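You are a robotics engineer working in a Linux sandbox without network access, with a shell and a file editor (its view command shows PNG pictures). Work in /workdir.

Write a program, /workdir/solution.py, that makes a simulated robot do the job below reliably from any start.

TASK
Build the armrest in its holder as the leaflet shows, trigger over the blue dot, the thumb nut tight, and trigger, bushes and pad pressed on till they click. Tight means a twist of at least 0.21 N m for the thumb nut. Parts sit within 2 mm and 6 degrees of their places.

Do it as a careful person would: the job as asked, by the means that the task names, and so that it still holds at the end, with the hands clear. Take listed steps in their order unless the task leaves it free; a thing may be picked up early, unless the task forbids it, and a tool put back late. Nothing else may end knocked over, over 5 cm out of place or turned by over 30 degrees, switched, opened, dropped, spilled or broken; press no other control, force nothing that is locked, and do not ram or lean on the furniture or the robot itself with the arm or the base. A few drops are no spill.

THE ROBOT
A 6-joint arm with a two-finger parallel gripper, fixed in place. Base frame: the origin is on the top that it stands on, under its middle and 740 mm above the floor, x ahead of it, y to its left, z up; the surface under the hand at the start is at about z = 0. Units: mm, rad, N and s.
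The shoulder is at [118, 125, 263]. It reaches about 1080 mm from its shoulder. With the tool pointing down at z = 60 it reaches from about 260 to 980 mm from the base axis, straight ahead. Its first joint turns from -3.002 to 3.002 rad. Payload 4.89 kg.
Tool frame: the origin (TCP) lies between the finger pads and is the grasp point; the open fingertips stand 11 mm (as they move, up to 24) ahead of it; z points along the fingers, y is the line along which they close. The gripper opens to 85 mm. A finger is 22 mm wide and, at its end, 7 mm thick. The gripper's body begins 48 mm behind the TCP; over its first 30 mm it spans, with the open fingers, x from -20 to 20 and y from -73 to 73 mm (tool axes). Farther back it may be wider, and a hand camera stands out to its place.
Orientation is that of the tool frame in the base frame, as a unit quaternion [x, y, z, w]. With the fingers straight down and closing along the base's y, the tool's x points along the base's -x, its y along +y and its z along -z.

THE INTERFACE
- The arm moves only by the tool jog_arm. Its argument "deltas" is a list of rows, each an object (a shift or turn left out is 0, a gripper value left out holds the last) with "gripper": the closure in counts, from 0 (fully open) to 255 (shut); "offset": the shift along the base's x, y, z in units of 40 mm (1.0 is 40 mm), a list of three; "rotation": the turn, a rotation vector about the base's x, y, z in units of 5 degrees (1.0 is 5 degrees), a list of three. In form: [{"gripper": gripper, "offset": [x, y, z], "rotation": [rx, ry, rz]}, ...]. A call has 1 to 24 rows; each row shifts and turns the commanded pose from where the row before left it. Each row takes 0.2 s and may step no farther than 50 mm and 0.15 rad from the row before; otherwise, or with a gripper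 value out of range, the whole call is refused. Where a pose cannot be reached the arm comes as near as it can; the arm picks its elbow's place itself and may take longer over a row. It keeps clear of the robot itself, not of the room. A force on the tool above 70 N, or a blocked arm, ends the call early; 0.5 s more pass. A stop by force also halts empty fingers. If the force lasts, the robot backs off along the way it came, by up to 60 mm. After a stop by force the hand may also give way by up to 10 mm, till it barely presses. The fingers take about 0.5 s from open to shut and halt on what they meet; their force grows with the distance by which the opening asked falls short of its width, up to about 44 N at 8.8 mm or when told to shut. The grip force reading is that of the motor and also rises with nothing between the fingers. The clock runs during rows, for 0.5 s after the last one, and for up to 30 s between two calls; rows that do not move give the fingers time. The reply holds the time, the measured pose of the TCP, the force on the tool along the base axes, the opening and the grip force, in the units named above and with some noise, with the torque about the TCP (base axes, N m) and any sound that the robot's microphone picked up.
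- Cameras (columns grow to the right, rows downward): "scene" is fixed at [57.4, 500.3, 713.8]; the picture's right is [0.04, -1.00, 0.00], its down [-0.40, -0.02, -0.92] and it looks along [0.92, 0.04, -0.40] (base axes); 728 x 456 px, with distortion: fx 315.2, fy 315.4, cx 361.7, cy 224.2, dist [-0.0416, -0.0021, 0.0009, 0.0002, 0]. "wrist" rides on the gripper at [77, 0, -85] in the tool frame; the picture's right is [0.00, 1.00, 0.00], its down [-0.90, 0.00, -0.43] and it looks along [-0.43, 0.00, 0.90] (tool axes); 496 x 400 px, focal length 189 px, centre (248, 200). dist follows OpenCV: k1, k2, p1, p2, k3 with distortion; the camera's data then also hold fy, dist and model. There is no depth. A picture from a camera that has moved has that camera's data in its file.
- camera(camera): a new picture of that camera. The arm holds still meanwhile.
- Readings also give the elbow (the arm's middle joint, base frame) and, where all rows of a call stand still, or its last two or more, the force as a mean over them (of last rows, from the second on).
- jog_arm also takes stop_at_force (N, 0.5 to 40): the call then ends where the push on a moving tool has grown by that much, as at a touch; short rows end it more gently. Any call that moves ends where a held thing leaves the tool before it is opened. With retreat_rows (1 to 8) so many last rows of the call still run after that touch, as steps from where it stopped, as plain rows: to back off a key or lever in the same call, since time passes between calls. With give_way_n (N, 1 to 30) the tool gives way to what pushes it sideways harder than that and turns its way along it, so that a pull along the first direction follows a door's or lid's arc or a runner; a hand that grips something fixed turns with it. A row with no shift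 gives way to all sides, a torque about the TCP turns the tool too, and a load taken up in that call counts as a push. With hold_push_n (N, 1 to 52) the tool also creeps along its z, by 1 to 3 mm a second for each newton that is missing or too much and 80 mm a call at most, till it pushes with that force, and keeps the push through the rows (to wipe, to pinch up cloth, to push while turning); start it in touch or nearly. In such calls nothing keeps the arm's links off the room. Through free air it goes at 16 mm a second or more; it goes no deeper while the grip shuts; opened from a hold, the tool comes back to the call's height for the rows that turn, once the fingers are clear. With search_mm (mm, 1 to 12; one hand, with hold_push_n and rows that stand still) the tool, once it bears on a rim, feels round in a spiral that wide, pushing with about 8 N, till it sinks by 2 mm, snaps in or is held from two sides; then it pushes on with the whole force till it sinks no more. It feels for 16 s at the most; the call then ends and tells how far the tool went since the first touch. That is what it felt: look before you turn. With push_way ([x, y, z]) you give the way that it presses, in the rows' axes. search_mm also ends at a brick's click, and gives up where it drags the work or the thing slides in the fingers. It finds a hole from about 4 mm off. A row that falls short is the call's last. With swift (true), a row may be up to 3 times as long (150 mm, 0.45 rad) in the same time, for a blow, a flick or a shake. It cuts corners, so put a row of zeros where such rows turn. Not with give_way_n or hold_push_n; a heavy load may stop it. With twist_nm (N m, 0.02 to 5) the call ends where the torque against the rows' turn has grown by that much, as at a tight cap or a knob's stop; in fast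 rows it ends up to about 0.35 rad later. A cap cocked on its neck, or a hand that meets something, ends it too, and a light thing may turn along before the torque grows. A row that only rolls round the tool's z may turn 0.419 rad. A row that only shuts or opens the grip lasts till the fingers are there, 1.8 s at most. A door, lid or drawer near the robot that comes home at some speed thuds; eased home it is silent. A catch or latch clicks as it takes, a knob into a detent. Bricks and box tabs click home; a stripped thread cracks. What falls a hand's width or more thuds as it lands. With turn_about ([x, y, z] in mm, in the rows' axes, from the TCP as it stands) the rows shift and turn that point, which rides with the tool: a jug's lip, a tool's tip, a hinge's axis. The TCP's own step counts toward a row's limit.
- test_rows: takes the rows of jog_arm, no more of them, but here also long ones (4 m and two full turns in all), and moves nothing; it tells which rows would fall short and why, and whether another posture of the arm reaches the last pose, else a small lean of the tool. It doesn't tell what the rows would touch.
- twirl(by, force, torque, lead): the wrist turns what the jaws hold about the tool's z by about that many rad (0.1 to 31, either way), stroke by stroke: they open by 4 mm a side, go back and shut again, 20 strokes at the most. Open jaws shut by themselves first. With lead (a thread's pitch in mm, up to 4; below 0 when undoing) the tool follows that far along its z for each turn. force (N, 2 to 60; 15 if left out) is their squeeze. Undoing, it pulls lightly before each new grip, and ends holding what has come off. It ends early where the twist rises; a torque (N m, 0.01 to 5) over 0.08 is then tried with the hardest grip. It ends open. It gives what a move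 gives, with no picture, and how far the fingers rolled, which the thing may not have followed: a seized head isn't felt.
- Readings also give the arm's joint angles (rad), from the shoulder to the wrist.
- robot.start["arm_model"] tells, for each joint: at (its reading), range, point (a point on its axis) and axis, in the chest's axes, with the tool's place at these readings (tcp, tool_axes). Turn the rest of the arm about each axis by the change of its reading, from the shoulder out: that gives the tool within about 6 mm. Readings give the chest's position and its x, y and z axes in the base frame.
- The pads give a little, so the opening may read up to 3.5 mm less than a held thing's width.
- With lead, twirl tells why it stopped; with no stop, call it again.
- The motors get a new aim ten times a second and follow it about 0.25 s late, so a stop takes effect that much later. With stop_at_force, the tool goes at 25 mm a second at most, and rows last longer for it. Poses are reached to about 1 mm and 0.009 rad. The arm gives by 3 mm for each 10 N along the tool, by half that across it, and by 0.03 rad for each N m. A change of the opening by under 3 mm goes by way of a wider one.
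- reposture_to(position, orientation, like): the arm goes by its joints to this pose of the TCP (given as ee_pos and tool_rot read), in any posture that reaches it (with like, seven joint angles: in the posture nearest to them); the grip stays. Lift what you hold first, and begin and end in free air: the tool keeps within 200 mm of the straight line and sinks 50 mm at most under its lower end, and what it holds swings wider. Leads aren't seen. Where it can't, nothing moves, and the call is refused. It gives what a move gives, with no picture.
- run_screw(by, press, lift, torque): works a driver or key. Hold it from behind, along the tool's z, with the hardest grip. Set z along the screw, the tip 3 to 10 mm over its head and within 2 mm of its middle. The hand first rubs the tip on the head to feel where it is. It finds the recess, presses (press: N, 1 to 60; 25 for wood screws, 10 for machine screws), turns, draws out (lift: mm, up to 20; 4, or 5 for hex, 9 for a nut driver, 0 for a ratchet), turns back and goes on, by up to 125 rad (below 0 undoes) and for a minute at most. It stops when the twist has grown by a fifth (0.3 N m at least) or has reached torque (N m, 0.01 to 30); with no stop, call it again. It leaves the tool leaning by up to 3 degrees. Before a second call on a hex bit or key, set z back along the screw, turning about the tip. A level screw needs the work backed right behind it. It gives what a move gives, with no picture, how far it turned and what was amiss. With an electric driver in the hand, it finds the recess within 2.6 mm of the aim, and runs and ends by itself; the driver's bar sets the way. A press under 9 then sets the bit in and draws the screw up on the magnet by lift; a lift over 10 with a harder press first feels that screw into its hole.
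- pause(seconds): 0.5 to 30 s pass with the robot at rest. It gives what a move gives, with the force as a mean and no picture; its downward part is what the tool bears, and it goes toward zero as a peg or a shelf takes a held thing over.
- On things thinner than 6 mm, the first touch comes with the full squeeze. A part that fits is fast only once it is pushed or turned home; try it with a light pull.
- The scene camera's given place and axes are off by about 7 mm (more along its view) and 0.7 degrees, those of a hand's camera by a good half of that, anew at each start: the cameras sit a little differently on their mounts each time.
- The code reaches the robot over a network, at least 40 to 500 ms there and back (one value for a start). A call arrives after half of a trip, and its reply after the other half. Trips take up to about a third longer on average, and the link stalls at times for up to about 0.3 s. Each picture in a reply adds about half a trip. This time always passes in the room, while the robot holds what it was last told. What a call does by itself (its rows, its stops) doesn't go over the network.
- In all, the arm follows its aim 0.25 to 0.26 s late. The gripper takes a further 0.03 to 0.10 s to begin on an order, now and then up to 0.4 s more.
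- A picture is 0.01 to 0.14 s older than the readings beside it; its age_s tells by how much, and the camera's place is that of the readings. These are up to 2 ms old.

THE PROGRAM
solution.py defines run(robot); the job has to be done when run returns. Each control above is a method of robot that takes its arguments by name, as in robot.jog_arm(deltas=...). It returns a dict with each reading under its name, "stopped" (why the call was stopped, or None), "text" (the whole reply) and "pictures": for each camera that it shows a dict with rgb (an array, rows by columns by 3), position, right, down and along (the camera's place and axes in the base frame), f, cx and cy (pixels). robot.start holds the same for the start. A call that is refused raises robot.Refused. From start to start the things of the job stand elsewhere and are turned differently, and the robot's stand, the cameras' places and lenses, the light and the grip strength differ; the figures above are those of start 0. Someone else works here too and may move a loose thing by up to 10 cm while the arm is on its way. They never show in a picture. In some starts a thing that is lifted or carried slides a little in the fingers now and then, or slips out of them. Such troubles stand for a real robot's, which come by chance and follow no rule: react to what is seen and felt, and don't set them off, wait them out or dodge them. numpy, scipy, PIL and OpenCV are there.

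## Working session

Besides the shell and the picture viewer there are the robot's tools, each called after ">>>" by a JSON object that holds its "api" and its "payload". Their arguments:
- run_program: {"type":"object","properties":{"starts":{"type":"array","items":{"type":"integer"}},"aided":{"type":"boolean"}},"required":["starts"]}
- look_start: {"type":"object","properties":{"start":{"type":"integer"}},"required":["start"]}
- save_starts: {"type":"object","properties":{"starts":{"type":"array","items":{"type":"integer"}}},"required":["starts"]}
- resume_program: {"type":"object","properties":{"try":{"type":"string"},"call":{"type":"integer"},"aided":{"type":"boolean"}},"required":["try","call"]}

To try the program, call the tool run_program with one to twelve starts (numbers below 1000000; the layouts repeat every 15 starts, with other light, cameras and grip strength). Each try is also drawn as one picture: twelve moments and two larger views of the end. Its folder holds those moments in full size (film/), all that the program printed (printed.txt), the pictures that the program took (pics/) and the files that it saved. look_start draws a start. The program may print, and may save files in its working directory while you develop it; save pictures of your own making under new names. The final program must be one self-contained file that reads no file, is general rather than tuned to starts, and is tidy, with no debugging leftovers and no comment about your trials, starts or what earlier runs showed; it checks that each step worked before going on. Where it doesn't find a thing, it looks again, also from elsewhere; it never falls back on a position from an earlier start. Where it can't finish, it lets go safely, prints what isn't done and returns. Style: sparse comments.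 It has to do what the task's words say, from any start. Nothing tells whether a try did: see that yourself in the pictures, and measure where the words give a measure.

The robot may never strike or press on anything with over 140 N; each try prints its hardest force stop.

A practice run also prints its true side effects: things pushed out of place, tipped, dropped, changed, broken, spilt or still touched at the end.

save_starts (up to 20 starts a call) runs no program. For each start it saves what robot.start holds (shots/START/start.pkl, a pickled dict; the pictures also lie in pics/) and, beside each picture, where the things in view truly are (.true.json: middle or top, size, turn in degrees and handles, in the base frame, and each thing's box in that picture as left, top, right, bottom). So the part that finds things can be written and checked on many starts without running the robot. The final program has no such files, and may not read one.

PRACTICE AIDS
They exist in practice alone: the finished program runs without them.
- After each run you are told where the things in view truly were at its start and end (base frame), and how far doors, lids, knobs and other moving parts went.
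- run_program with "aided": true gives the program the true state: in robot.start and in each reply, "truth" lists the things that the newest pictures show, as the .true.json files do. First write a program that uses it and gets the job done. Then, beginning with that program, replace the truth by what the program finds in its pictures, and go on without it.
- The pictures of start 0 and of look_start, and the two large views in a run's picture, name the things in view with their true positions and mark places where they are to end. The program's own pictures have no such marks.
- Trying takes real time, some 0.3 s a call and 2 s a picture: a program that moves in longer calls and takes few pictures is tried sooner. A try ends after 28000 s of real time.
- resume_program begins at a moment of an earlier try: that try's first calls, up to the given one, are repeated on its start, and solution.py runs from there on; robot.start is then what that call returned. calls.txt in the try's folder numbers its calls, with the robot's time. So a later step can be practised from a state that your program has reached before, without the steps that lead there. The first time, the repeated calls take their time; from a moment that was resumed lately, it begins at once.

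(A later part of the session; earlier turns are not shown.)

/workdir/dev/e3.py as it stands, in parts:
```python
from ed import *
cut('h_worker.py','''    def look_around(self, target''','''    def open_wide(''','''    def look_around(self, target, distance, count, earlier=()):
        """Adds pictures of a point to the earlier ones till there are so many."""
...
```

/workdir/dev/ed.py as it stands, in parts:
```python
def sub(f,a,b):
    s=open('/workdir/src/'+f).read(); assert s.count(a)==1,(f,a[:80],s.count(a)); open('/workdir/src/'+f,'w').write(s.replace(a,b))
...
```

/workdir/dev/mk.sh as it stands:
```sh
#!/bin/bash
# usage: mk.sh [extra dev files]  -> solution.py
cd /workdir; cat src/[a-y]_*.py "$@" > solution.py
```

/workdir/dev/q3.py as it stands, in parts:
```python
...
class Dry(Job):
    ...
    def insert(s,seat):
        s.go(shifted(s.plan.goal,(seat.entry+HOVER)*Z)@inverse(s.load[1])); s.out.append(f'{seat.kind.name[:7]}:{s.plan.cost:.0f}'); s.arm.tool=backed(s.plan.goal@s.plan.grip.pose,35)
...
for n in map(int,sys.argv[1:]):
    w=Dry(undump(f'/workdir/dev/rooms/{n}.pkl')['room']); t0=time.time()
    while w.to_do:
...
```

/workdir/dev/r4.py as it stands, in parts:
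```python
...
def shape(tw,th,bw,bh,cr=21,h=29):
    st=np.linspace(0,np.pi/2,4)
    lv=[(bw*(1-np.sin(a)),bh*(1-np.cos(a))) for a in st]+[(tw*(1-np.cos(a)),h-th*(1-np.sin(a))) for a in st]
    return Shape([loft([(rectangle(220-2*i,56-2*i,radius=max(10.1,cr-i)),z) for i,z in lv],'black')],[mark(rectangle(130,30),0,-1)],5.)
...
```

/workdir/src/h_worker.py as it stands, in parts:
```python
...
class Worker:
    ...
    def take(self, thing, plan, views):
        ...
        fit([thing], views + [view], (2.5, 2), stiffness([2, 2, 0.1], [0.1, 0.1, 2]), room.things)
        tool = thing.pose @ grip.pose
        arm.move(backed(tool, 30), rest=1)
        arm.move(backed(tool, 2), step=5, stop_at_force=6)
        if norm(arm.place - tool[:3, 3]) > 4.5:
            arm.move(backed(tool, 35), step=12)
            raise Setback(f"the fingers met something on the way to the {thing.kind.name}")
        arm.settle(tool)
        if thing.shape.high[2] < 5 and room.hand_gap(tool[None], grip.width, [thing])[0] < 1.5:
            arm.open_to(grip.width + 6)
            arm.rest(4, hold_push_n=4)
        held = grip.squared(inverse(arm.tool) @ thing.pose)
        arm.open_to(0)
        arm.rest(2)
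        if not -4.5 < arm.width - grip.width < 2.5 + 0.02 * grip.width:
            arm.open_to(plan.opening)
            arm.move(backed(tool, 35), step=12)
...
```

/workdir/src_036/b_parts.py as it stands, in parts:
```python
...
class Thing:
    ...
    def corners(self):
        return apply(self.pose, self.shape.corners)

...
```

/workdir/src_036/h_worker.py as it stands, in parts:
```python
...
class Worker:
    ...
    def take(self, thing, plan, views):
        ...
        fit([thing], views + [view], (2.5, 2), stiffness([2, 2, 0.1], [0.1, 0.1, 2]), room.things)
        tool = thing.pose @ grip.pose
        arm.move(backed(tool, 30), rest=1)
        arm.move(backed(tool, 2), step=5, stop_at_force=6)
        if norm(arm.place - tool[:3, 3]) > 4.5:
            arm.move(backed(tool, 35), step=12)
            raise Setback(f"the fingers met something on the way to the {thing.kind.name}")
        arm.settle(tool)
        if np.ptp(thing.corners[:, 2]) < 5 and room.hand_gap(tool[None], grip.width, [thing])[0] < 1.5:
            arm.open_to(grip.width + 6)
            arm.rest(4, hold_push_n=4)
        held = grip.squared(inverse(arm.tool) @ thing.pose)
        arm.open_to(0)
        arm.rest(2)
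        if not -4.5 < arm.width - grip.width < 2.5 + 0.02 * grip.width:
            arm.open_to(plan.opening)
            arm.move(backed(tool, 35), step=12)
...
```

```bash
cd /workdir/runs/037_start124; grep -v "^#.*camera" log.txt | cut -c1-210 | head -230
```

```text
#584  1r d=[0.0, 0.0, 0.0] g0  -> t1080.8 p[774.5, -293.5, 70.9] F[0.5, -0.5, -0.8] w85.3 gf0.0  | mean force: [0.21, 0.02, -0.22]
==== checkpoint washer after call 584  cpu 1
> try_step seat(washer,0)
  > study <washer [777.85, -340.78, 4.61] up[16.7, 15.0]+ yaw40.1>
#585  3r d=[19.9, -1.9, -2.6] g0  -> t1083.2 p[793.0, -297.7, 68.0] F[0.3, 0.0, 0.4] w85.3 gf0.1  | 
#587  19r d=[-19.5, 13.6, -6.2] g0  -> t1088.1 p[776.1, -282.5, 64.3] F[1.8, -1.0, -0.1] w85.3 gf0.1  | 
      < look_around [2]  cpu1
      < search [<washer [777.59, -340.27, 4.4] up[15.4, 16.7]+ yaw40.3>,1.07]  cpu0
#589  24r d=[18.5, -34.8, 178.6] g0  -> t1094.8 p[792.1, -318.4, 239.9] F[0.2, -0.4, 0.1] w85.3 gf0.1  | 
#590  8r d=[-4.2, -1.6, -161.2] g0  -> t1097.1 p[787.9, -319.8, 81.2] F[0.5, -0.4, 1.3] w85.3 gf0.0  | 
#592  13r d=[36.2, -3.0, -12.5] g0  -> t1100.7 p[824.0, -323.0, 66.0] F[-0.5, 0.0, -0.7] w85.3 gf0.1  | 
      < look_around [4]  cpu0
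      < search [<washer [777.48, -340.29, 4.56] up[16.4, 16.8]+ yaw42.1>,0.98]  cpu0
    < recognise [4] <washer [777.49, -340.3, 4.57] up[16.6, 17.2]+ yaw52.2> support 0.69 cpu3
  < study [4]  cpu3
  < plan_build Plan(c5.4 w24 pt[0.0, 0.0, 1.25] tcp[0.0, 0.0, 26.5] lean25/0 open42.0/42.0 goal[756.02, -389.53, 154.98] up[-0.1, -0.0]+ yaw-45.0)  cpu0
  > take <washer [777.49, -340.3, 4.57] up[16.6, 17.2]+ yaw52.2> Plan(c5.4 w24 pt[0.0, 0.0, 1.25] tcp[0.0, 0.0, 26.5] lean25/0 open42.0/42.0 goal[756.02, -389.53, 154.98] up[-0.1, -0.0]+ yaw-45.0) [4]
#594  13r d=[-28.0, 1.8, -4.9] g0  -> t1105.4 p[796.6, -320.6, 59.8] F[-0.6, 0.3, -1.1] w85.3 gf0.0  | 
#595  1r d=[0.0, 0.0, 0.0] g129  -> t1106.7 p[796.8, -320.9, 60.1] F[-0.3, -0.5, 0.4] w42.6 gf0.0  | mean force: [0.19, -0.04, 0.16]
#597  2r d=[-2.1, -1.8, -3.6] g129  -> t1108.1 p[793.9, -323.8, 57.5] F[-0.8, -0.3, 0.1] w42.6 gf0.0  | 
#598  6r d=[-7.3, -7.3, -26.4] g129 {'stop_at_force': 6} -> t1110.0 p[786.5, -330.4, 30.9] F[0.2, 0.7, 0.7] w42.6 gf0.1  | 
#599  2r d=[-0.5, -1.3, -1.7] g129  -> t1111.1 p[786.1, -331.9, 29.7] F[0.1, 0.1, 0.2] w42.6 gf0.0  | 
#600  1r d=[-0.0, 0.1, -0.2] g129  -> t1112.0 p[787.1, -331.1, 29.4] F[-0.1, 0.1, -0.8] w42.6 gf0.1  | 
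#601  1r d=[-0.4, -0.2, -0.1] g129  -> t1112.9 p[785.9, -331.9, 29.6] F[0.1, 0.2, -1.1] w42.6 gf0.1  | 
#602  1r d=[0.0, 0.0, 0.0] g164  -> t1114.0 p[786.0, -331.9, 29.7] F[-0.3, -0.4, -0.8] w30.2 gf0.0  | mean force: [0.32, -0.04, 0.0]
#603  4r d=[0.0, 0.0, 0.0] g164 {'hold_push_n': 4} -> t1115.5 p[785.6, -331.9, 27.8] F[0.0, 0.3, 3.8] w30.2 gf0.1  | mean force: [0.32, 0.82, 3.01]
#604  1r d=[0.0, 0.0, 0.0] g255  -> t1116.6 p[786.0, -332.0, 28.6] F[0.5, 2.1, 6.1] w0.3 gf18.9  | mean force: [0.78, 2.17, 5.55]
#605  2r d=[0.0, 0.0, 0.0] g255  -> t1117.7 p[786.0, -332.0, 28.6] F[0.8, 3.0, 6.0] w0.3 gf19.4  | mean force: [0.91, 2.46, 6.36]
#606  1r d=[0.0, 0.0, 0.0] g129  -> t1119.2 p[786.0, -332.0, 28.6] F[-0.6, -1.2, -0.5] w41.9 gf0.0  | mean force: [0.09, 0.4, 0.31]
#607  3r d=[10.1, 10.8, 32.5] g129  -> t1120.5 p[795.7, -322.3, 58.7] F[0.6, -0.3, 0.0] w41.9 gf0.1  | 
  ! take SETBACK the fingers missed the washer
! try_step SETBACK the fingers missed the washer
> recover 
< recover None  cpu0
> try_step seat(washer,0)
  > study <washer [777.51, -340.3, 4.57] up[16.6, 17.2]+ yaw-117.4>
#608  1r d=[0.0, 0.0, 0.0] g0  -> t1121.8 p[795.6, -322.4, 58.6] F[-0.3, -0.2, 0.2] w84.7 gf0.0  | mean force: [0.07, -0.17, -0.01]
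#609  2r d=[-4.8, 4.0, 23.0] g0  -> t1123.1 p[790.7, -318.0, 82.1] F[0.0, 0.1, -1.0] w84.7 gf0.0  | 
#611  24r d=[14.6, 9.9, 21.6] g0  -> t1129.0 p[805.6, -306.3, 102.7] F[-0.3, 1.0, 1.2] w84.7 gf0.1  | 
#612  7r d=[10.4, -0.0, -35.1] g0  -> t1131.0 p[817.0, -307.6, 68.0] F[0.1, 0.1, 0.4] w84.7 gf0.0  | 
      < look_around [2]  cpu0
      < search [<washer [777.39, -340.42, 5.24] up[13.8, 15.6]+ yaw57.3>,0.99]  cpu0
#614  17r d=[-43.7, 24.5, -6.0] g0  -> t1136.2 p[771.9, -283.6, 61.4] F[0.6, -0.1, -0.1] w84.7 gf0.0  | 
#616  15r d=[52.1, -39.5, 7.7] g0  -> t1140.2 p[823.0, -320.8, 69.5] F[0.1, -1.0, -0.4] w84.7 gf0.0  | 
      < look_around [4]  cpu0
      < search [<washer [777.04, -340.4, 4.95] up[16.7, 17.8]+ yaw33.4>,0.99]  cpu0
    < recognise [4] <washer [777.08, -340.4, 4.98] up[17.0, 18.2]+ yaw63.8> support 0.71 cpu2
  < study [4]  cpu2
  < plan_build Plan(c6.1 w24 pt[0.0, 0.0, 1.25] tcp[0.0, 0.0, 24.3] lean26/0 open42.0/42.0 goal[756.02, -389.53, 157.98] up[-0.1, -0.0]+ yaw-45.0)  cpu0
  > take <washer [777.08, -340.4, 4.98] up[17.0, 18.2]+ yaw63.8> Plan(c6.1 w24 pt[0.0, 0.0, 1.25] tcp[0.0, 0.0, 24.3] lean26/0 open42.0/42.0 goal[756.02, -389.53, 157.98] up[-0.1, -0.0]+ yaw-45.0) [4]
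#618  15r d=[-27.5, -0.2, -10.7] g0  -> t1145.1 p[795.8, -322.6, 59.0] F[-0.5, 0.2, 0.4] w84.7 gf0.0  | 
#619  1r d=[0.0, 0.0, 0.0] g129  -> t1146.2 p[796.0, -322.7, 58.9] F[-0.2, -1.0, -0.1] w42.2 gf0.0  | mean force: [-0.03, -0.25, -0.28]
#621  2r d=[-2.0, 0.2, -4.7] g129  -> t1147.6 p[793.7, -323.1, 54.5] F[-0.5, 0.9, 0.2] w42.2 gf0.1  | 
#622  6r d=[-8.0, -8.4, -25.6] g129 {'stop_at_force': 6} -> t1149.5 p[787.2, -331.6, 29.4] F[0.1, 0.4, 1.1] w42.2 gf0.0  | 
#623  2r d=[-2.1, -0.5, -2.3] g129  -> t1150.6 p[785.2, -332.2, 27.1] F[-0.1, 0.1, 0.4] w42.2 gf0.1  | 
#624  1r d=[-0.0, 0.0, 0.0] g129  -> t1151.5 p[785.0, -331.7, 26.9] F[-0.8, 0.6, -0.7] w42.2 gf0.0  | 
#625  1r d=[0.0, -0.1, 0.1] g129  -> t1152.6 p[784.4, -332.0, 26.9] F[0.2, 0.6, 0.0] w42.2 gf0.1  | 
#626  1r d=[0.0, 0.0, 0.0] g164  -> t1153.7 p[784.4, -331.9, 26.8] F[0.7, 0.9, 1.1] w30.4 gf0.0  | mean force: [-0.18, -0.23, 0.16]
#627  4r d=[0.0, 0.0, 0.0] g164 {'hold_push_n': 4} -> t1155.2 p[784.1, -332.1, 26.5] F[1.2, 1.2, 4.5] w30.7 gf0.0  | mean force: [0.56, 1.17, 3.13]
#628  1r d=[0.0, 0.0, 0.0] g255  -> t1156.5 p[783.9, -331.9, 26.9] F[0.0, 2.4, 5.4] w2.5 gf23.9  | mean force: [0.53, 2.52, 5.05]
#629  2r d=[0.0, 0.0, 0.0] g255  -> t1157.5 p[783.9, -331.9, 26.9] F[1.0, 2.1, 5.6] w2.5 gf24.2  | mean force: [0.16, 2.49, 5.44]
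#630  1r d=[0.0, 0.0, 0.0] g129  -> t1159.0 p[783.8, -331.8, 26.9] F[0.2, -0.8, -0.3] w41.8 gf0.1  | mean force: [-0.16, -0.11, 0.23]
#631  3r d=[11.7, 10.9, 31.8] g129  -> t1160.3 p[794.8, -322.5, 56.6] F[0.3, 0.1, -1.4] w41.8 gf0.1  | 
  ! take SETBACK the fingers missed the washer
! try_step SETBACK the fingers missed the washer
> recover 
< recover None  cpu0
> try_step seat(washer,0)
  > study <washer [777.1, -340.4, 4.99] up[16.9, 18.3]+ yaw-132.8>
#632  1r d=[0.0, 0.0, 0.0] g0  -> t1161.9 p[794.7, -322.5, 56.3] F[-0.2, 0.7, -0.2] w85.4 gf0.0  | mean force: [-0.03, -0.25, 0.01]
#633  3r d=[-4.4, 3.9, 25.4] g0  -> t1163.4 p[791.3, -319.1, 80.1] F[0.3, -1.0, 0.5] w85.4 gf0.1  | 
#635  24r d=[10.3, 16.5, 70.0] g0  -> t1169.6 p[800.9, -300.9, 151.4] F[-0.6, 0.5, -0.8] w85.4 gf0.1  | 
#636  14r d=[13.9, -5.7, -81.4] g0  -> t1173.3 p[814.2, -304.9, 71.0] F[-0.7, -0.3, 0.2] w85.4 gf0.0  | 
      < look_around [2]  cpu0
      < search [<washer [764.9, -339.24, 7.8] up[0.0, 0.0]+ yaw47.3>,0.55]  cpu3
      < search [<washer [761.16, -445.12, 12.53] up[-31.5, -32.6]+ yaw-135.0>,0.80]  cpu6
#638  19r d=[-65.0, -161.2, 17.8] g0  -> t1187.6 p[748.7, -470.1, 88.3] F[0.7, -0.1, 0.7] w85.4 gf0.1  | 
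#640  24r d=[-8.3, -10.3, 161.2] g0  -> t1193.6 p[740.3, -479.5, 248.5] F[0.3, 0.3, 0.3] w85.4 gf0.1  | 
#641  17r d=[-10.3, -2.1, -173.6] g0  -> t1197.6 p[729.3, -482.0, 74.8] F[0.6, -0.5, 0.3] w85.4 gf0.1  | 
      < look_around [4]  cpu1
      < search [<washer [769.37, -462.16, 7.8] up[0.0, -0.0]+ yaw-134.5>,0.64]  cpu6
      < search [<washer [819.8, -409.13, 7.8] up[0.0, 0.0]+ yaw-154.2>,0.66]  cpu12
    < recognise [] <washer [777.1, -340.4, 4.99] up[16.9, 18.3]+ yaw-132.8> support 0.17 cpu29
    > lose <washer [777.1, -340.4, 4.99] up[16.9, 18.3]+ yaw-132.8> [777.5, -340.0, 6.2]
    < lose None  cpu0
  ! study SETBACK the washer is not where it was
! try_step SETBACK the washer is not where it was
> recover 
< recover None  cpu0
> try_step seat(washer,0)
  > seek washer
#643  2r d=[0.0, 0.0, 64.2] g0  -> t1217.7 p[729.0, -479.7, 137.3] F[-0.1, -0.3, 0.5] w85.4 gf0.0  | 
#644  9r d=[30.3, 91.2, 122.1] g0  -> t1220.4 p[761.4, -389.6, 261.5] F[-0.4, -0.3, -0.1] w85.4 gf0.1  | 
#646  13r d=[-54.2, -22.7, -17.8] g0  -> t1224.2 p[708.3, -413.0, 244.2] F[0.8, -0.1, 0.4] w85.4 gf0.1  | 
#648  16r d=[2.6, -29.4, -12.2] g0  -> t1228.5 p[709.4, -441.7, 231.9] F[-0.3, -0.3, 0.3] w85.4 gf0.1  | 
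    < look_around [3]  cpu0
    < search [<washer [721.22, -397.42, 7.8] up[-0.0, -0.0]+ yaw-4.8>,0.67]  cpu8
#650  20r d=[-43.9, 50.0, -167.6] g0  -> t1241.9 p[665.1, -394.0, 60.8] F[-0.4, 0.9, -0.4] w85.4 gf0.0  | 
#652  24r d=[17.7, 2.1, 180.4] g0  -> t1248.0 p[684.2, -389.5, 244.0] F[-0.4, 0.5, 0.3] w85.4 gf0.1  | 
#653  10r d=[18.3, -17.1, -156.6] g0  -> t1250.7 p[702.1, -405.0, 87.8] F[0.2, -0.3, 0.7] w85.4 gf0.0  | 
      < look_around [2]  cpu1
      < search [<washer [736.08, -400.37, 45.92] up[15.3, 14.7]+ yaw45.2>,0.67]  cpu4
      < search [<washer [687.05, -377.41, 11.25] up[-39.7, -38.2]+ yaw-139.8>,0.62]  cpu4
#655  21r d=[43.9, -10.0, 94.9] g0  -> t1264.8 p[745.8, -416.6, 183.9] F[0.2, -0.2, 0.4] w85.4 gf0.0  | 
#657  12r d=[-33.7, -26.4, -9.5] g0  -> t1268.3 p[713.4, -445.6, 172.0] F[0.0, -0.2, 1.5] w85.4 gf0.1  | 
      < look_around [4]  cpu1
      < search [<washer [725.66, -401.16, 7.8] up[-0.0, -0.0]+ yaw-93.6>,0.59]  cpu6
      < search [<washer [809.91, -408.99, 150.55] up[31.1, 33.0]+ yaw46.5>,0.79]  cpu13
    < recognise [4] <washer [809.91, -408.99, 150.55] up[31.1, 33.0]+ yaw46.5> support 0.58 cpu30
  < seek <washer [809.91, -408.99, 150.55] up[31.1, 33.0]+ yaw46.5>  cpu38
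  > study <washer [809.91, -408.99, 150.55] up[31.1, 33.0]+ yaw46.5>
#659  9r d=[114.9, 67.0, 17.8] g0  -> t1291.4 p[827.5, -377.0, 191.2] F[0.6, -0.6, 0.6] w85.4 gf0.1  | 
#661  17r d=[-20.7, 14.6, -17.0] g0  -> t1295.9 p[806.1, -362.5, 174.7] F[-0.6, -0.1, -0.4] w85.4 gf0.0  | 
      < look_around [2]  cpu0
      < search [<washer [819.44, -408.37, 7.8] up[0.0, -0.0]+ yaw-75.6>,0.82]  cpu4
      < search [<washer [808.16, -414.48, 158.34] up[36.5, 37.0]+ yaw39.9>,0.63]  cpu9
#663  11r d=[19.3, 10.8, -110.3] g0  -> t1313.3 p[823.8, -350.6, 66.2] F[1.1, 0.0, -0.4] w85.4 gf0.0  | 
#665  24r d=[-42.3, -124.4, 184.0] g0  -> t1319.4 p[783.4, -477.0, 246.9] F[-0.2, -0.1, 0.4] w85.4 gf0.1  | 
#666  3r d=[0.0, 0.0, -128.3] g0  -> t1320.7 p[783.9, -475.8, 121.1] F[0.1, -0.7, -0.1] w85.4 gf0.0  | 
      < look_around [4]  cpu1
      < search [<washer [819.41, -408.47, 7.8] up[0.0, 0.0]+ yaw14.0>,0.76]  cpu7
      < search [<washer [819.41, -408.47, 7.8] up[0.0, 0.0]+ yaw14.0>,0.76]  cpu14
    < recognise [4] <washer [819.41, -408.47, 7.8] up[0.0, 0.0]+ yaw14.0> support 0.43 cpu36
#668  22r d=[54.3, 130.7, 8.0] g0  -> t1347.2 p[839.4, -345.5, 125.6] F[0.5, 0.5, 1.2] w85.4 gf0.0  | 
#670  22r d=[-57.9, -129.6, -3.7] g0  -> t1352.8 p[778.3, -475.9, 122.3] F[-0.4, -0.7, -0.7] w85.4 gf0.1  | 
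      < look_around [2]  cpu0
      < search [<washer [814.81, -413.92, 17.98] up[24.5, 22.6]+ yaw-21.7>,0.71]  cpu3
      < search [<washer [777.3, -426.64, 161.21] up[-20.3, 1.9]+ yaw168.0>,0.84]  cpu6
#672  7r d=[16.2, 78.9, 78.6] g0  -> t1365.0 p[794.7, -397.0, 204.2] F[-0.2, 0.0, 0.5] w85.4 gf0.0  | 
#674  11r d=[-21.7, 16.2, -18.9] g0  -> t1368.2 p[773.2, -379.2, 183.1] F[0.8, 0.6, 0.7] w85.4 gf0.0  | 
      < look_around [4]  cpu0
      < search [<washer [775.97, -452.2, 7.8] up[-0.0, -0.0]+ yaw-176.8>,0.73]  cpu6
      < search [<washer [775.72, -452.22, 7.8] up[-0.0, -0.0]+ yaw-84.5>,0.73]  cpu14
    < recognise [4] <washer [775.97, -452.2, 7.8] up[-0.0, -0.0]+ yaw-176.8> support 0.40 cpu31
#676  19r d=[-8.5, -93.6, -98.5] g0  -> t1394.1 p[764.6, -473.9, 86.8] F[0.3, 0.4, 0.4] w85.4 gf0.1  | 
#678  23r d=[-4.5, -23.7, -15.1] g0  -> t1399.9 p[762.3, -496.4, 69.9] F[-0.1, -0.8, 0.6] w85.4 gf0.1  | 
      < look_around [2]  cpu1
      < search [<washer [775.81, -451.98, 7.8] up[-0.0, 0.0]+ yaw28.0>,0.66]  cpu4
      < search [<washer [745.77, -409.56, 45.45] up[15.7, 16.4]+ yaw45.3>,0.72]  cpu8
#680  11r d=[-104.6, 85.5, 80.4] g0  -> t1415.4 p[656.7, -410.4, 154.1] F[-0.2, 1.5, -0.8] w85.4 gf0.0  | 
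#682  13r d=[74.2, -62.2, 12.6] g0  -> t1419.2 p[731.4, -472.5, 162.9] F[0.6, 0.9, 0.3] w85.4 gf0.1  | 
      < look_around [4]  cpu1
      < search [<washer [744.91, -408.23, 45.34] up[15.5, 16.3]+ yaw45.0>,0.62]  cpu7
      < search [<washer [809.2, -407.21, 149.91] up[30.0, 31.7]+ yaw45.6>,0.83]  cpu13
    < recognise [4] <washer [809.2, -407.21, 149.91] up[30.0, 31.7]+ yaw45.6> support 0.62 cpu33
  < study [4]  cpu100
  < plan_build Plan(c6.3 w24 pt[0.0, 0.0, 1.25] tcp[-0.1, 0.0, 22.7] lean55/15 open42.0/42.0 goal[756.02, -389.53, 160.98] up[-0.1, -0.0]+ yaw-45.0)  cpu1
  > take <washer [809.2, -407.21, 149.91] up[30.0, 31.7]+ yaw45.6> Plan(c6.3 w24 pt[0.0, 0.0, 1.25] tcp[-0.1, 0.0, 22.7] lean55/15 open42.0/42.0 goal[756.02, -389.53, 160.98] up[-0.1, -0.0]+ yaw-45.0) [4]
#684  24r d=[102.8, 103.9, 92.1] g0  -> t1445.8 p[834.3, -368.6, 255.9] F[0.6, -0.5, 0.2] w85.4 gf0.0  | 
#685  2r d=[0.0, -0.0, -70.0] g0  -> t1446.9 p[834.7, -367.2, 185.5] F[-1.2, -0.5, -0.2] w85.4 gf0.0  | 
#686  1r d=[0.0, 0.0, 0.0] g129  -> t1448.2 p[834.0, -367.0, 184.7] F[-0.2, -0.9, 0.5] w41.7 gf0.0  | mean force: [-0.18, -0.04, 0.19]
#688  2r d=[-1.5, -5.4, -2.6] g129  -> t1449.5 p[832.6, -373.4, 182.4] F[-0.6, -0.3, -0.6] w41.7 gf0.1  | 
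#689  6r d=[-10.0, -19.7, -16.4] g129 {'stop_at_force': 6} -> t1451.5 p[821.8, -393.5, 166.8] F[0.6, 0.2, 0.1] w41.7 gf0.1  | 
#690  2r d=[0.1, -1.1, -2.0] g129  -> t1452.6 p[822.7, -395.1, 164.7] F[-0.1, 0.1, 0.1] w41.7 gf0.0  | 
#691  1r d=[-0.4, 0.3, 0.1] g129  -> t1453.5 p[821.3, -394.5, 164.7] F[0.1, 0.6, 0.9] w41.7 gf0.2  | 
#692  1r d=[0.2, -0.0, 0.1] g129  -> t1454.3 p[821.2, -394.4, 164.5] F[0.7, 0.5, 0.7] w41.7 gf0.1  | 
#693  1r d=[0.0, 0.0, 0.0] g164  -> t1455.4 p[822.1, -395.4, 164.9] F[-0.3, -0.5, -0.6] w31.1 gf0.2  | mean force: [-0.06, 0.42, 0.01]
#694  4r d=[0.0, 0.0, 0.0] g164 {'hold_push_n': 4} -> t1456.9 p[820.0, -400.2, 160.9] F[0.1, 0.1, 0.4] w31.1 gf0.0  | mean force: [0.11, 0.04, 0.31]
#695  1r d=[0.0, 0.0, 0.0] g255  -> t1458.0 p[820.7, -398.6, 160.6] F[2.3, 2.5, -0.4] w0.0 gf23.4  | mean force: [1.9, 1.31, 2.4]
#696  2r d=[0.0, 0.0, 0.0] g255  -> t1459.2 p[820.7, -398.6, 160.6] F[2.4, 2.5, 0.1] w0.0 gf23.3  | mean force: [2.45, 2.56, -0.04]
#697  1r d=[0.0, 0.0, 0.0] g129  -> t1460.4 p[820.5, -399.4, 161.4] F[2.0, 1.8, -0.9] w42.7 gf0.2  | mean force: [3.09, 1.58, -0.69]
#698  4r d=[13.8, 30.7, 23.6] g129  -> t1461.9 p[833.3, -367.9, 185.9] F[-0.1, 0.3, -0.3] w41.4 gf0.1  | 
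  ! take SETBACK the fingers missed the washer
! try_step SETBACK the fingers missed the washer
> recover 
< recover None  cpu0
> try_step seat(washer,0)
  > study <washer [809.34, -407.39, 149.93] up[29.9, 31.7]+ yaw-53.2>
#699  1r d=[0.0, 0.0, 0.0] g0  -> t1463.2 p[833.4, -368.6, 185.6] F[0.0, -0.6, 0.4] w84.7 gf0.0  | mean force: [-0.02, 0.08, 0.17]
#700  10r d=[-22.6, -71.7, 3.6] g0  -> t1466.1 p[810.1, -440.4, 188.6] F[-0.1, 0.1, -0.5] w84.7 gf0.1  | 
#702  20r d=[17.6, 63.3, 0.6] g0  -> t1471.1 p[827.9, -377.1, 190.2] F[0.0, -0.1, 0.2] w84.7 gf0.1  | 
      < look_around [2]  cpu0
      < search [<washer [819.62, -407.63, 11.8] up[0.0, -0.0]+ yaw-92.8>,0.75]  cpu4
      < search [<washer [823.78, -399.94, 10.72] up[43.0, 37.8]+ yaw54.3>,0.73]  cpu9
#704  19r d=[-2.3, 26.1, -121.8] g0  -> t1489.8 p[825.6, -351.5, 68.6] F[0.8, -0.1, -0.1] w84.7 gf0.0  | 
#706  24r d=[-43.9, -122.9, 181.6] g0  -> t1496.5 p[780.0, -474.9, 248.5] F[0.3, 0.2, -0.7] w84.7 gf0.1  | 
#707  3r d=[0.0, -0.0, -124.3] g0  -> t1497.7 p[777.6, -473.4, 125.2] F[0.1, 0.7, 0.4] w84.7 gf0.0  | 
      < look_around [4]  cpu1
      < search [<washer [819.33, -408.4, 7.8] up[0.0, 0.0]+ yaw-120.6>,0.74]  cpu6
      < search [<washer [819.33, -408.4, 7.8] up[0.0, 0.0]+ yaw-120.6>,0.74]  cpu12
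    < recognise [4] <washer [819.33, -408.4, 7.8] up[0.0, 0.0]+ yaw-120.6> support 0.41 cpu33
#709  22r d=[60.5, 128.2, 3.9] g0  -> t1521.8 p[843.0, -349.1, 128.2] F[0.3, 0.3, 0.4] w84.7 gf0.0  | 
#711  22r d=[-61.6, -126.0, -6.3] g0  -> t1527.3 p[777.7, -471.5, 121.6] F[-0.8, 0.0, 0.4] w84.7 gf0.1  | 
      < look_around [2]  cpu0
      < search [<washer [820.76, -407.76, 7.8] up[0.0, 0.0]+ yaw-128.3>,0.75]  cpu4
      < search [<washer [779.25, -428.89, 162.72] up[-21.0, 1.3]+ yaw165.1>,0.79]  cpu8
#713  7r d=[18.7, 72.2, 80.8] g0  -> t1542.1 p[800.3, -401.0, 202.9] F[-0.5, -0.4, -0.2] w84.7 gf0.0  | 
#715  11r d=[-25.3, 17.9, -16.1] g0  -> t1545.3 p[773.5, -383.0, 185.8] F[-0.5, 0.2, -0.7] w84.7 gf0.1  | 
      < look_around [4]  cpu0
      < search [<washer [782.34, -422.02, 20.92] up[-39.1, 39.1]+ yaw135.1>,0.62]  cpu3
      < search [<washer [775.41, -452.54, 7.8] up[-0.0, -0.0]+ yaw25.2>,0.70]  cpu14
    < recognise [] <washer [819.33, -408.4, 7.8] up[0.0, 0.0]+ yaw-120.6> support 0.36 cpu31
    > lose <washer [819.33, -408.4, 7.8] up[0.0, 0.0]+ yaw-120.6> [819.3, -408.4, 9.1]
    < lose None  cpu0
  ! study SETBACK the washer is not where it was
! try_step SETBACK the washer is not where it was
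> recover 
< recover None  cpu0
> try_step seat(washer,0)
  > seek washer
#717  5r d=[-15.3, -7.6, 73.6] g0  -> t1565.4 p[759.1, -389.7, 260.7] F[0.5, 0.1, -0.1] w84.7 gf0.2  | 
#719  13r d=[-6.4, 56.1, -16.9] g0  -> t1569.0 p[752.8, -333.9, 242.9] F[0.3, 0.7, -0.7] w84.7 gf0.2  | 
#721  16r d=[27.9, 12.1, -10.9] g0  -> t1573.3 p[781.7, -322.0, 232.4] F[0.8, -0.5, 0.6] w84.7 gf0.0  | 
    < look_around [3]  cpu0
    < search [<washer [694.35, -385.83, 9.37] up[-37.7, -40.4]+ yaw-136.6>,0.69]  cpu9
#723  21r d=[-99.5, -85.4, -147.2] g0  -> t1588.5 p[678.8, -406.6, 86.1] F[-0.2, -0.7, -0.2] w84.7 gf0.2  | 
#725  24r d=[-21.7, -11.1, 70.0] g0  -> t1594.4 p[659.7, -418.1, 154.9] F[0.0, 0.2, 0.1] w84.7 gf0.0  | 
#726  10r d=[0.0, 0.0, -83.8] g0  -> t1597.1 p[662.9, -415.3, 72.6] F[-0.3, -0.5, 0.1] w84.7 gf0.2  | 
      < look_around [2]  cpu1
      < search [<arm pad [555.26, 262.92, 41.99] up[-8.6, -7.2]- yaw42.5>,0.40]  cpu1
      < search [<washer [693.47, -369.19, 7.8] up[-0.0, -0.0]+ yaw-70.5>,0.66]  cpu3
      < search [<washer [683.66, -376.35, 7.8] up[-0.0, -0.0]+ yaw-136.9>,0.61]  cpu5
#728  24r d=[11.1, 156.1, 60.3] g0  -> t1613.7 p[671.1, -264.8, 132.0] F[0.3, -0.5, -0.6] w84.7 gf0.1  | 
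#729  4r d=[-3.5, -58.3, -68.5] g0  -> t1615.2 p[668.0, -319.3, 62.4] F[-0.2, 1.3, 0.3] w84.7 gf0.0  | 
#731  20r d=[-19.4, -66.3, 9.3] g0  -> t1620.8 p[648.3, -387.3, 70.9] F[-0.5, 0.7, -0.1] w84.7 gf0.1  | 
      < look_around [4]  cpu1
      < search [<arm pad [422.32, 320.64, 117.9] up[-1.0, -1.3]- yaw-73.8>,0.41]  cpu3
      < search [<washer [693.13, -369.36, 7.8] up[-0.0, -0.0]+ yaw-60.8>,0.65]  cpu4
      < search [<washer [693.13, -369.36, 7.8] up[-0.0, -0.0]+ yaw-60.8>,0.65]  cpu9
    < recognise [] <washer [694.35, -385.83, 9.37] up[-37.7, -40.4]+ yaw-136.6> support 0.20 cpu28
    < search [<washer [775.18, -455.6, 11.8] up[-0.0, -0.0]+ yaw1.4>,0.67]  cpu6
#733  15r d=[96.4, -105.2, 4.8] g0  -> t1647.6 p[744.0, -488.5, 78.8] F[0.8, 0.4, -0.4] w84.7 gf0.1  | 
#735  18r d=[15.3, -12.5, -3.1] g0  -> t1652.3 p[759.6, -504.3, 74.3] F[-0.7, 0.0, -0.1] w84.7 gf0.0  | 
      < look_around [2]  cpu0
      < search [<washer [775.22, -459.68, 7.8] up[-0.0, 0.0]+ yaw-76.5>,0.72]  cpu3
      < search [<washer [712.39, -397.45, 7.8] up[-0.0, -0.0]+ yaw-133.8>,0.58]  cpu7
#737  24r d=[4.3, 24.0, 175.9] g0  -> t1669.4 p[763.6, -479.4, 249.9] F[-0.1, -0.2, -0.6] w84.7 gf0.1  | 
#738  4r d=[0.0, 0.0, -165.6] g0  -> t1670.9 p[762.7, -481.1, 82.7] F[-0.7, -0.4, 0.4] w84.7 gf0.1  | 
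#740  4r d=[4.3, 6.2, 62.0] g0  -> t1672.7 p[766.9, -473.2, 146.1] F[0.2, -0.5, 0.2] w84.7 gf0.0  | 
      < look_around [4]  cpu0
```

View /workdir/runs/037_start124/film.png

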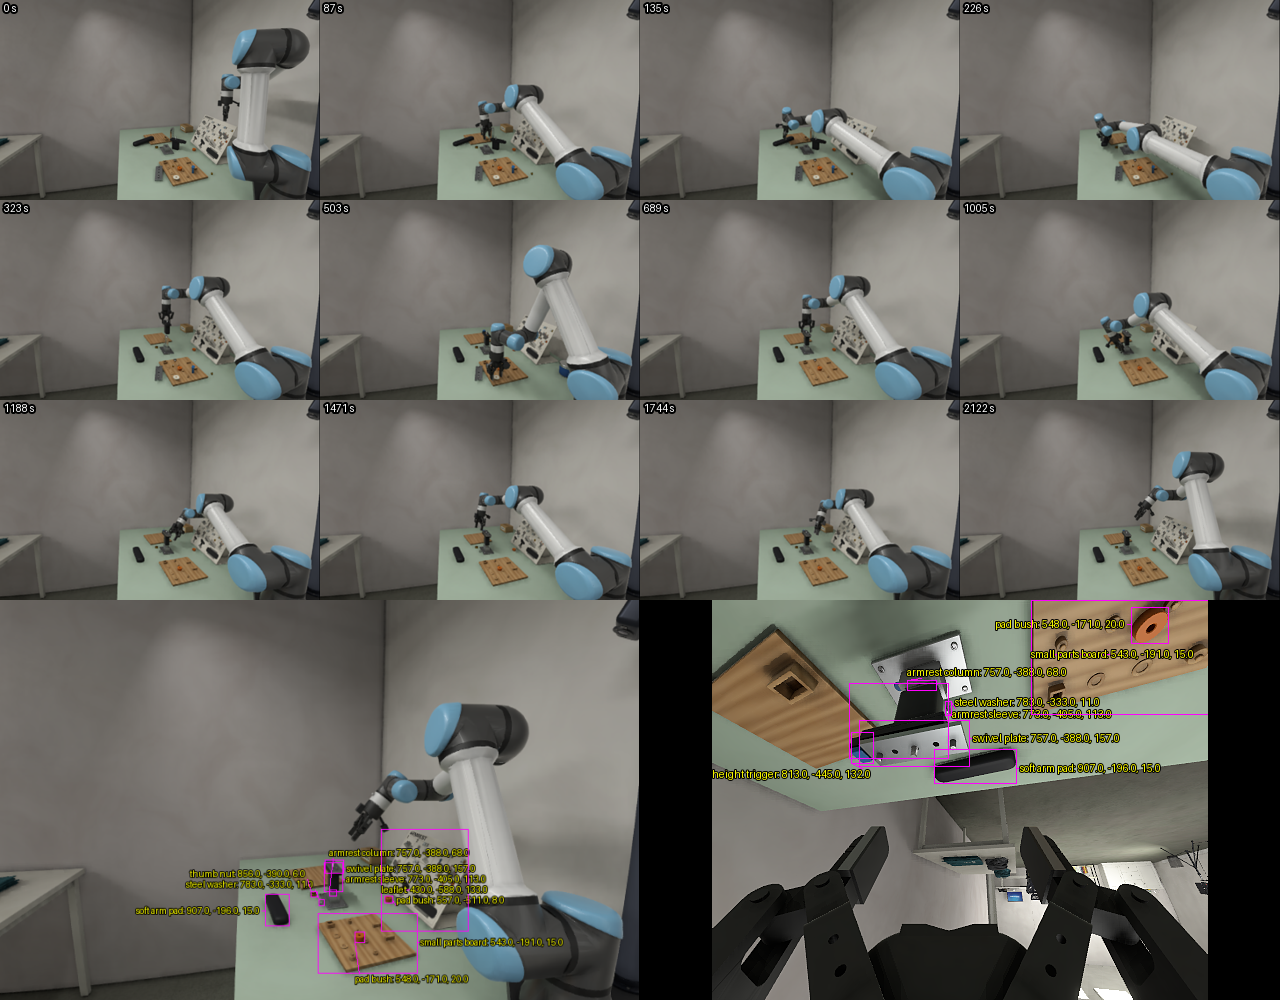

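```bash
cd /workdir/dev; python3 - <<'E'
import sys; sys.path.insert(0,'/workdir/dev')
from ed import *
sub('h_worker.py','''        if thing.shape.high[2] < 5 and room.hand_gap''','''        if np.ptp(thing.corners[:, 2]) < 5 and room.hand_gap''')
E
./mkd.sh; awk 'length>120' ../src/*.py; diff -r ../src_036 ../src; (timeout 280 python3 q3.py 15 16 17 18 19 20 21 > /tmp/qa.txt 2>&1 &  timeout 280 python3 q3.py 22 23 24 25 26 27 28 29 > /tmp/qb.txt 2>&1; wait); grep -c . /tmp/qa.txt /tmp/qb.txt; grep -n "FAIL\|NOPATH\|Error" /tmp/qa.txt /tmp/qb.txt | cut -c1-250; tail -n 3 /tmp/qa.txt | cut -c1-300
```

```text
diff -r ../src_036/g_grips.py ../src/g_grips.py
181a182,189
> def out_of_reach(room, spots):
>     """Whether the hand cannot point straight down at each spot, or just beside it, even on a bare table."""
>     around = np.concatenate([spots + step for step in at_height(circle(30, count=4), 40)])
>     tools = np.tile(np.eye(4), (len(around), 1, 1))
>     tools[:, :3, :3], tools[:, :3, 3] = spin(2, np.arctan2(around[:, 1], around[:, 0])) @ DOWN, around
>     return (room.changed(without=room.things).hand_gap(tools, WIDE, within=2.0) < 0).reshape(4, -1).any(0)
> 
> 
183c191,192
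<     """Places on the table that are easy to reach and have room for a part and the hand round it."""
---
>     """Places on the table that are easy to reach and have room for a part and the hand round it.
>     For a part that has been moved often, chance has a say."""
190c199,201
<     found = []
---
>     cost += max(0, thing.moves - 4) * np.random.default_rng().random(len(spots))
>     best = np.argsort(cost)[:300]
>     spots, cost, found = spots[best], cost[best] + 12 * out_of_reach(room, spots[best]), []
307a319,325
> def meets(tools, thing):
>     """Whether the shut fingers would reach well into a part at one of these tool poses."""
>     centres, radii, pads = hand_balls(0.0)
>     distances = thing.distance(spread(tools, centres[pads]).reshape(-1, 3)).reshape(len(tools), -1)
>     return (distances - radii[pads]).min() < -1.5
> 
> 
321c339,340
<         if room.hand_gap(way, 0.0, [thing], 3.0).min() > 1.2 and room.hand_gap(above, 0.0, (), 3.0).min() > 1.2:
---
>         if (meets(way, thing) and room.hand_gap(way, 0.0, [thing], 3.0).min() > 1.2
>                 and room.hand_gap(above, 0.0, (), 3.0).min() > 1.2):
diff -r ../src_036/h_worker.py ../src/h_worker.py
410a411,415
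>     def nudge(self, thing):
>         """Pushes a small part elsewhere if the fingers have failed on it several times where it lies."""
>         awkward = len(thing.grips_tried) > 2 and thing.kind not in WEIGHTS and thing.corners[:, 2].min() < BOARD_TOP + 1
>         return awkward and self.push(thing, plan_sweep(self.room, thing))
> 
diff -r ../src_036/i_job.py ../src/i_job.py
225a226,227
>         if self.nudge(thing):
>             return
291c293
<             if self.goes[seat] > 30 or troubles.count(trouble) > (3 if self.lost_at else 7):
---
>             if self.goes[seat] > 30 or troubles.count(trouble) > (3 if self.lost_at else 11):
/tmp/qa.txt:7
/tmp/qb.txt:8
4 49s push(arm pad [-110.   48.    4.] lean45) push(arm pad [-110.   48.    4.] lean25) aside(arm pad c1 [ 903. -195.    0.]) column:3 sleeve:2 trigger:0 ball pl:1 ball pl:1 glide r:1 swivel :1 washer:1 aside(thumb nut c2 [585. 208.   0.]) thumb n:0 pad bus:1 pad bus:0 arm pad:0
5 30s aside(thumb nut c0 [ -10. -705.    0.]) aside(arm pad c1 [ 109. -614.    0.]) column:0 sleeve:1 trigger:0 ball pl:1 ball pl:1 glide r:1 swivel :1 washer:1 thumb n:0 pad bus:0 pad bus:0 arm pad:0
6 23s aside(arm pad c8 [487. 421.   0.]) column:8 sleeve:5 trigger:0 ball pl:1 ball pl:1 glide r:1 swivel :1 washer:1 thumb n:0 pad bus:1 pad bus:0 arm pad:0
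```

```bash
cd /workdir; cat /tmp/qa.txt /tmp/qb.txt | cut -c1-260; dev/mk.sh; python3 -c "import solution"; awk 'length>120' solution.py | wc -l; wc -l solution.py; grep -n "open(\|pickle\|_RESUME\|log(" solution.py | head; grep -c "print(" solution.py
```

```text
0 67s aside(arm pad c1 [521. 336.   0.]) aside(sleeve c9 [309. 208.   0.]) column:0 sleeve:1 trigger:0 ball pl:6 ball pl:1 glide r:1 aside(swivel plate c22 [313. 212.  18.]) aside(swivel plate c11 [280. 423.  16.]) swivel :0 washer:2 aside(thumb nut c9 [490. 4
1 33s push(arm pad [-120.    3.    4.] lean35) column:0 sleeve:4 aside(trigger c10 [414. 382.   0.]) trigger:0 ball pl:1 ball pl:1 glide r:1 swivel :0 washer:1 thumb n:0 pad bus:0 pad bus:0 aside(arm pad c6 [534. 292.   0.]) arm pad:0
2 39s aside(thumb nut c1 [418. 434.   0.]) aside(sleeve c1 [592. 402.   0.]) push(arm pad [-115.  -33.    4.] lean45) aside(arm pad c6 [328. 284.   0.]) column:8 sleeve:1 trigger:0 ball pl:1 ball pl:1 glide r:1 swivel :0 washer:1 thumb n:0 pad bus:0 pad bus:0 
3 20s aside(ball plunger c4 [ 331. -497.    0.]) aside(ball plunger c1 [543. 521.   0.]) aside(swivel plate c1 [394. 331.   0.]) column:0 sleeve:1 trigger:1 ball pl:1 ball pl:1 glide r:1 swivel :0 washer:1 thumb n:0 aside(pad bush c4 [458. 394.   0.]) pad bus:
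4 49s push(arm pad [-110.   48.    4.] lean45) push(arm pad [-110.   48.    4.] lean25) aside(arm pad c1 [ 903. -195.    0.]) column:3 sleeve:2 trigger:0 ball pl:1 ball pl:1 glide r:1 swivel :1 washer:1 aside(thumb nut c2 [585. 208.   0.]) thumb n:0 pad bus:1 
5 30s aside(thumb nut c0 [ -10. -705.    0.]) aside(arm pad c1 [ 109. -614.    0.]) column:0 sleeve:1 trigger:0 ball pl:1 ball pl:1 glide r:1 swivel :1 washer:1 thumb n:0 pad bus:0 pad bus:0 arm pad:0
6 23s aside(arm pad c8 [487. 421.   0.]) column:8 sleeve:5 trigger:0 ball pl:1 ball pl:1 glide r:1 swivel :1 washer:1 thumb n:0 pad bus:1 pad bus:0 arm pad:0
7 31s aside(pad bush c0 [752.  34.   0.]) column:0 sleeve:1 trigger:1 ball pl:1 ball pl:1 glide r:3 swivel :1 washer:1 thumb n:2 pad bus:0 pad bus:0 arm pad:0
8 17s column:0 sleeve:1 aside(trigger c3 [475. 377.   0.]) trigger:0 ball pl:2 ball pl:1 glide r:1 swivel :0 washer:1 thumb n:0 pad bus:0 pad bus:2 arm pad:1
9 21s aside(pad bush c1 [568. 278.   0.]) column:0 sleeve:4 trigger:3 ball pl:1 ball pl:1 glide r:1 swivel :0 washer:1 thumb n:0 pad bus:0 pad bus:0 arm pad:3
10 68s aside(ball plunger c0 [455. 366.   0.]) push(arm pad [-117.  -27.    4.] lean35) push(arm pad [-117.  -27.    4.] lean25) aside(arm pad c3 [454. 186.   0.]) column:3 aside(sleeve c1 [660. 308.   0.]) sleeve:1 trigger:0 ball pl:1 ball pl:1 glide r:1 swiv
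11 20s aside(pad bush c0 [ 126. -602.    0.]) column:0 sleeve:1 trigger:3 ball pl:1 ball pl:1 glide r:1 swivel :0 washer:1 thumb n:0 pad bus:3 pad bus:0 aside(arm pad c5 [ 126. -632.    0.]) arm pad:0
12 19s aside(arm pad c5 [538. 452.   0.]) column:5 sleeve:1 trigger:0 ball pl:3 ball pl:1 glide r:1 swivel :0 washer:1 thumb n:0 pad bus:1 pad bus:0 arm pad:0
13 24s aside(arm pad c2 [594. 470.   0.]) aside(sleeve c9 [351. 404.   0.]) column:0 sleeve:1 trigger:3 ball pl:1 ball pl:1 glide r:1 swivel :0 washer:1 thumb n:5 pad bus:0 pad bus:1 arm pad:0
14 26s aside(sleeve c9 [563. 304.   0.]) column:8 sleeve:1 trigger:0 ball pl:2 ball pl:4 glide r:1 swivel :0 washer:1 thumb n:0 pad bus:0 pad bus:0 arm pad:3
0
2692 solution.py
635:    red, green, blue = np.moveaxis(np.log(rgb + 4), -1, 0)
3
```

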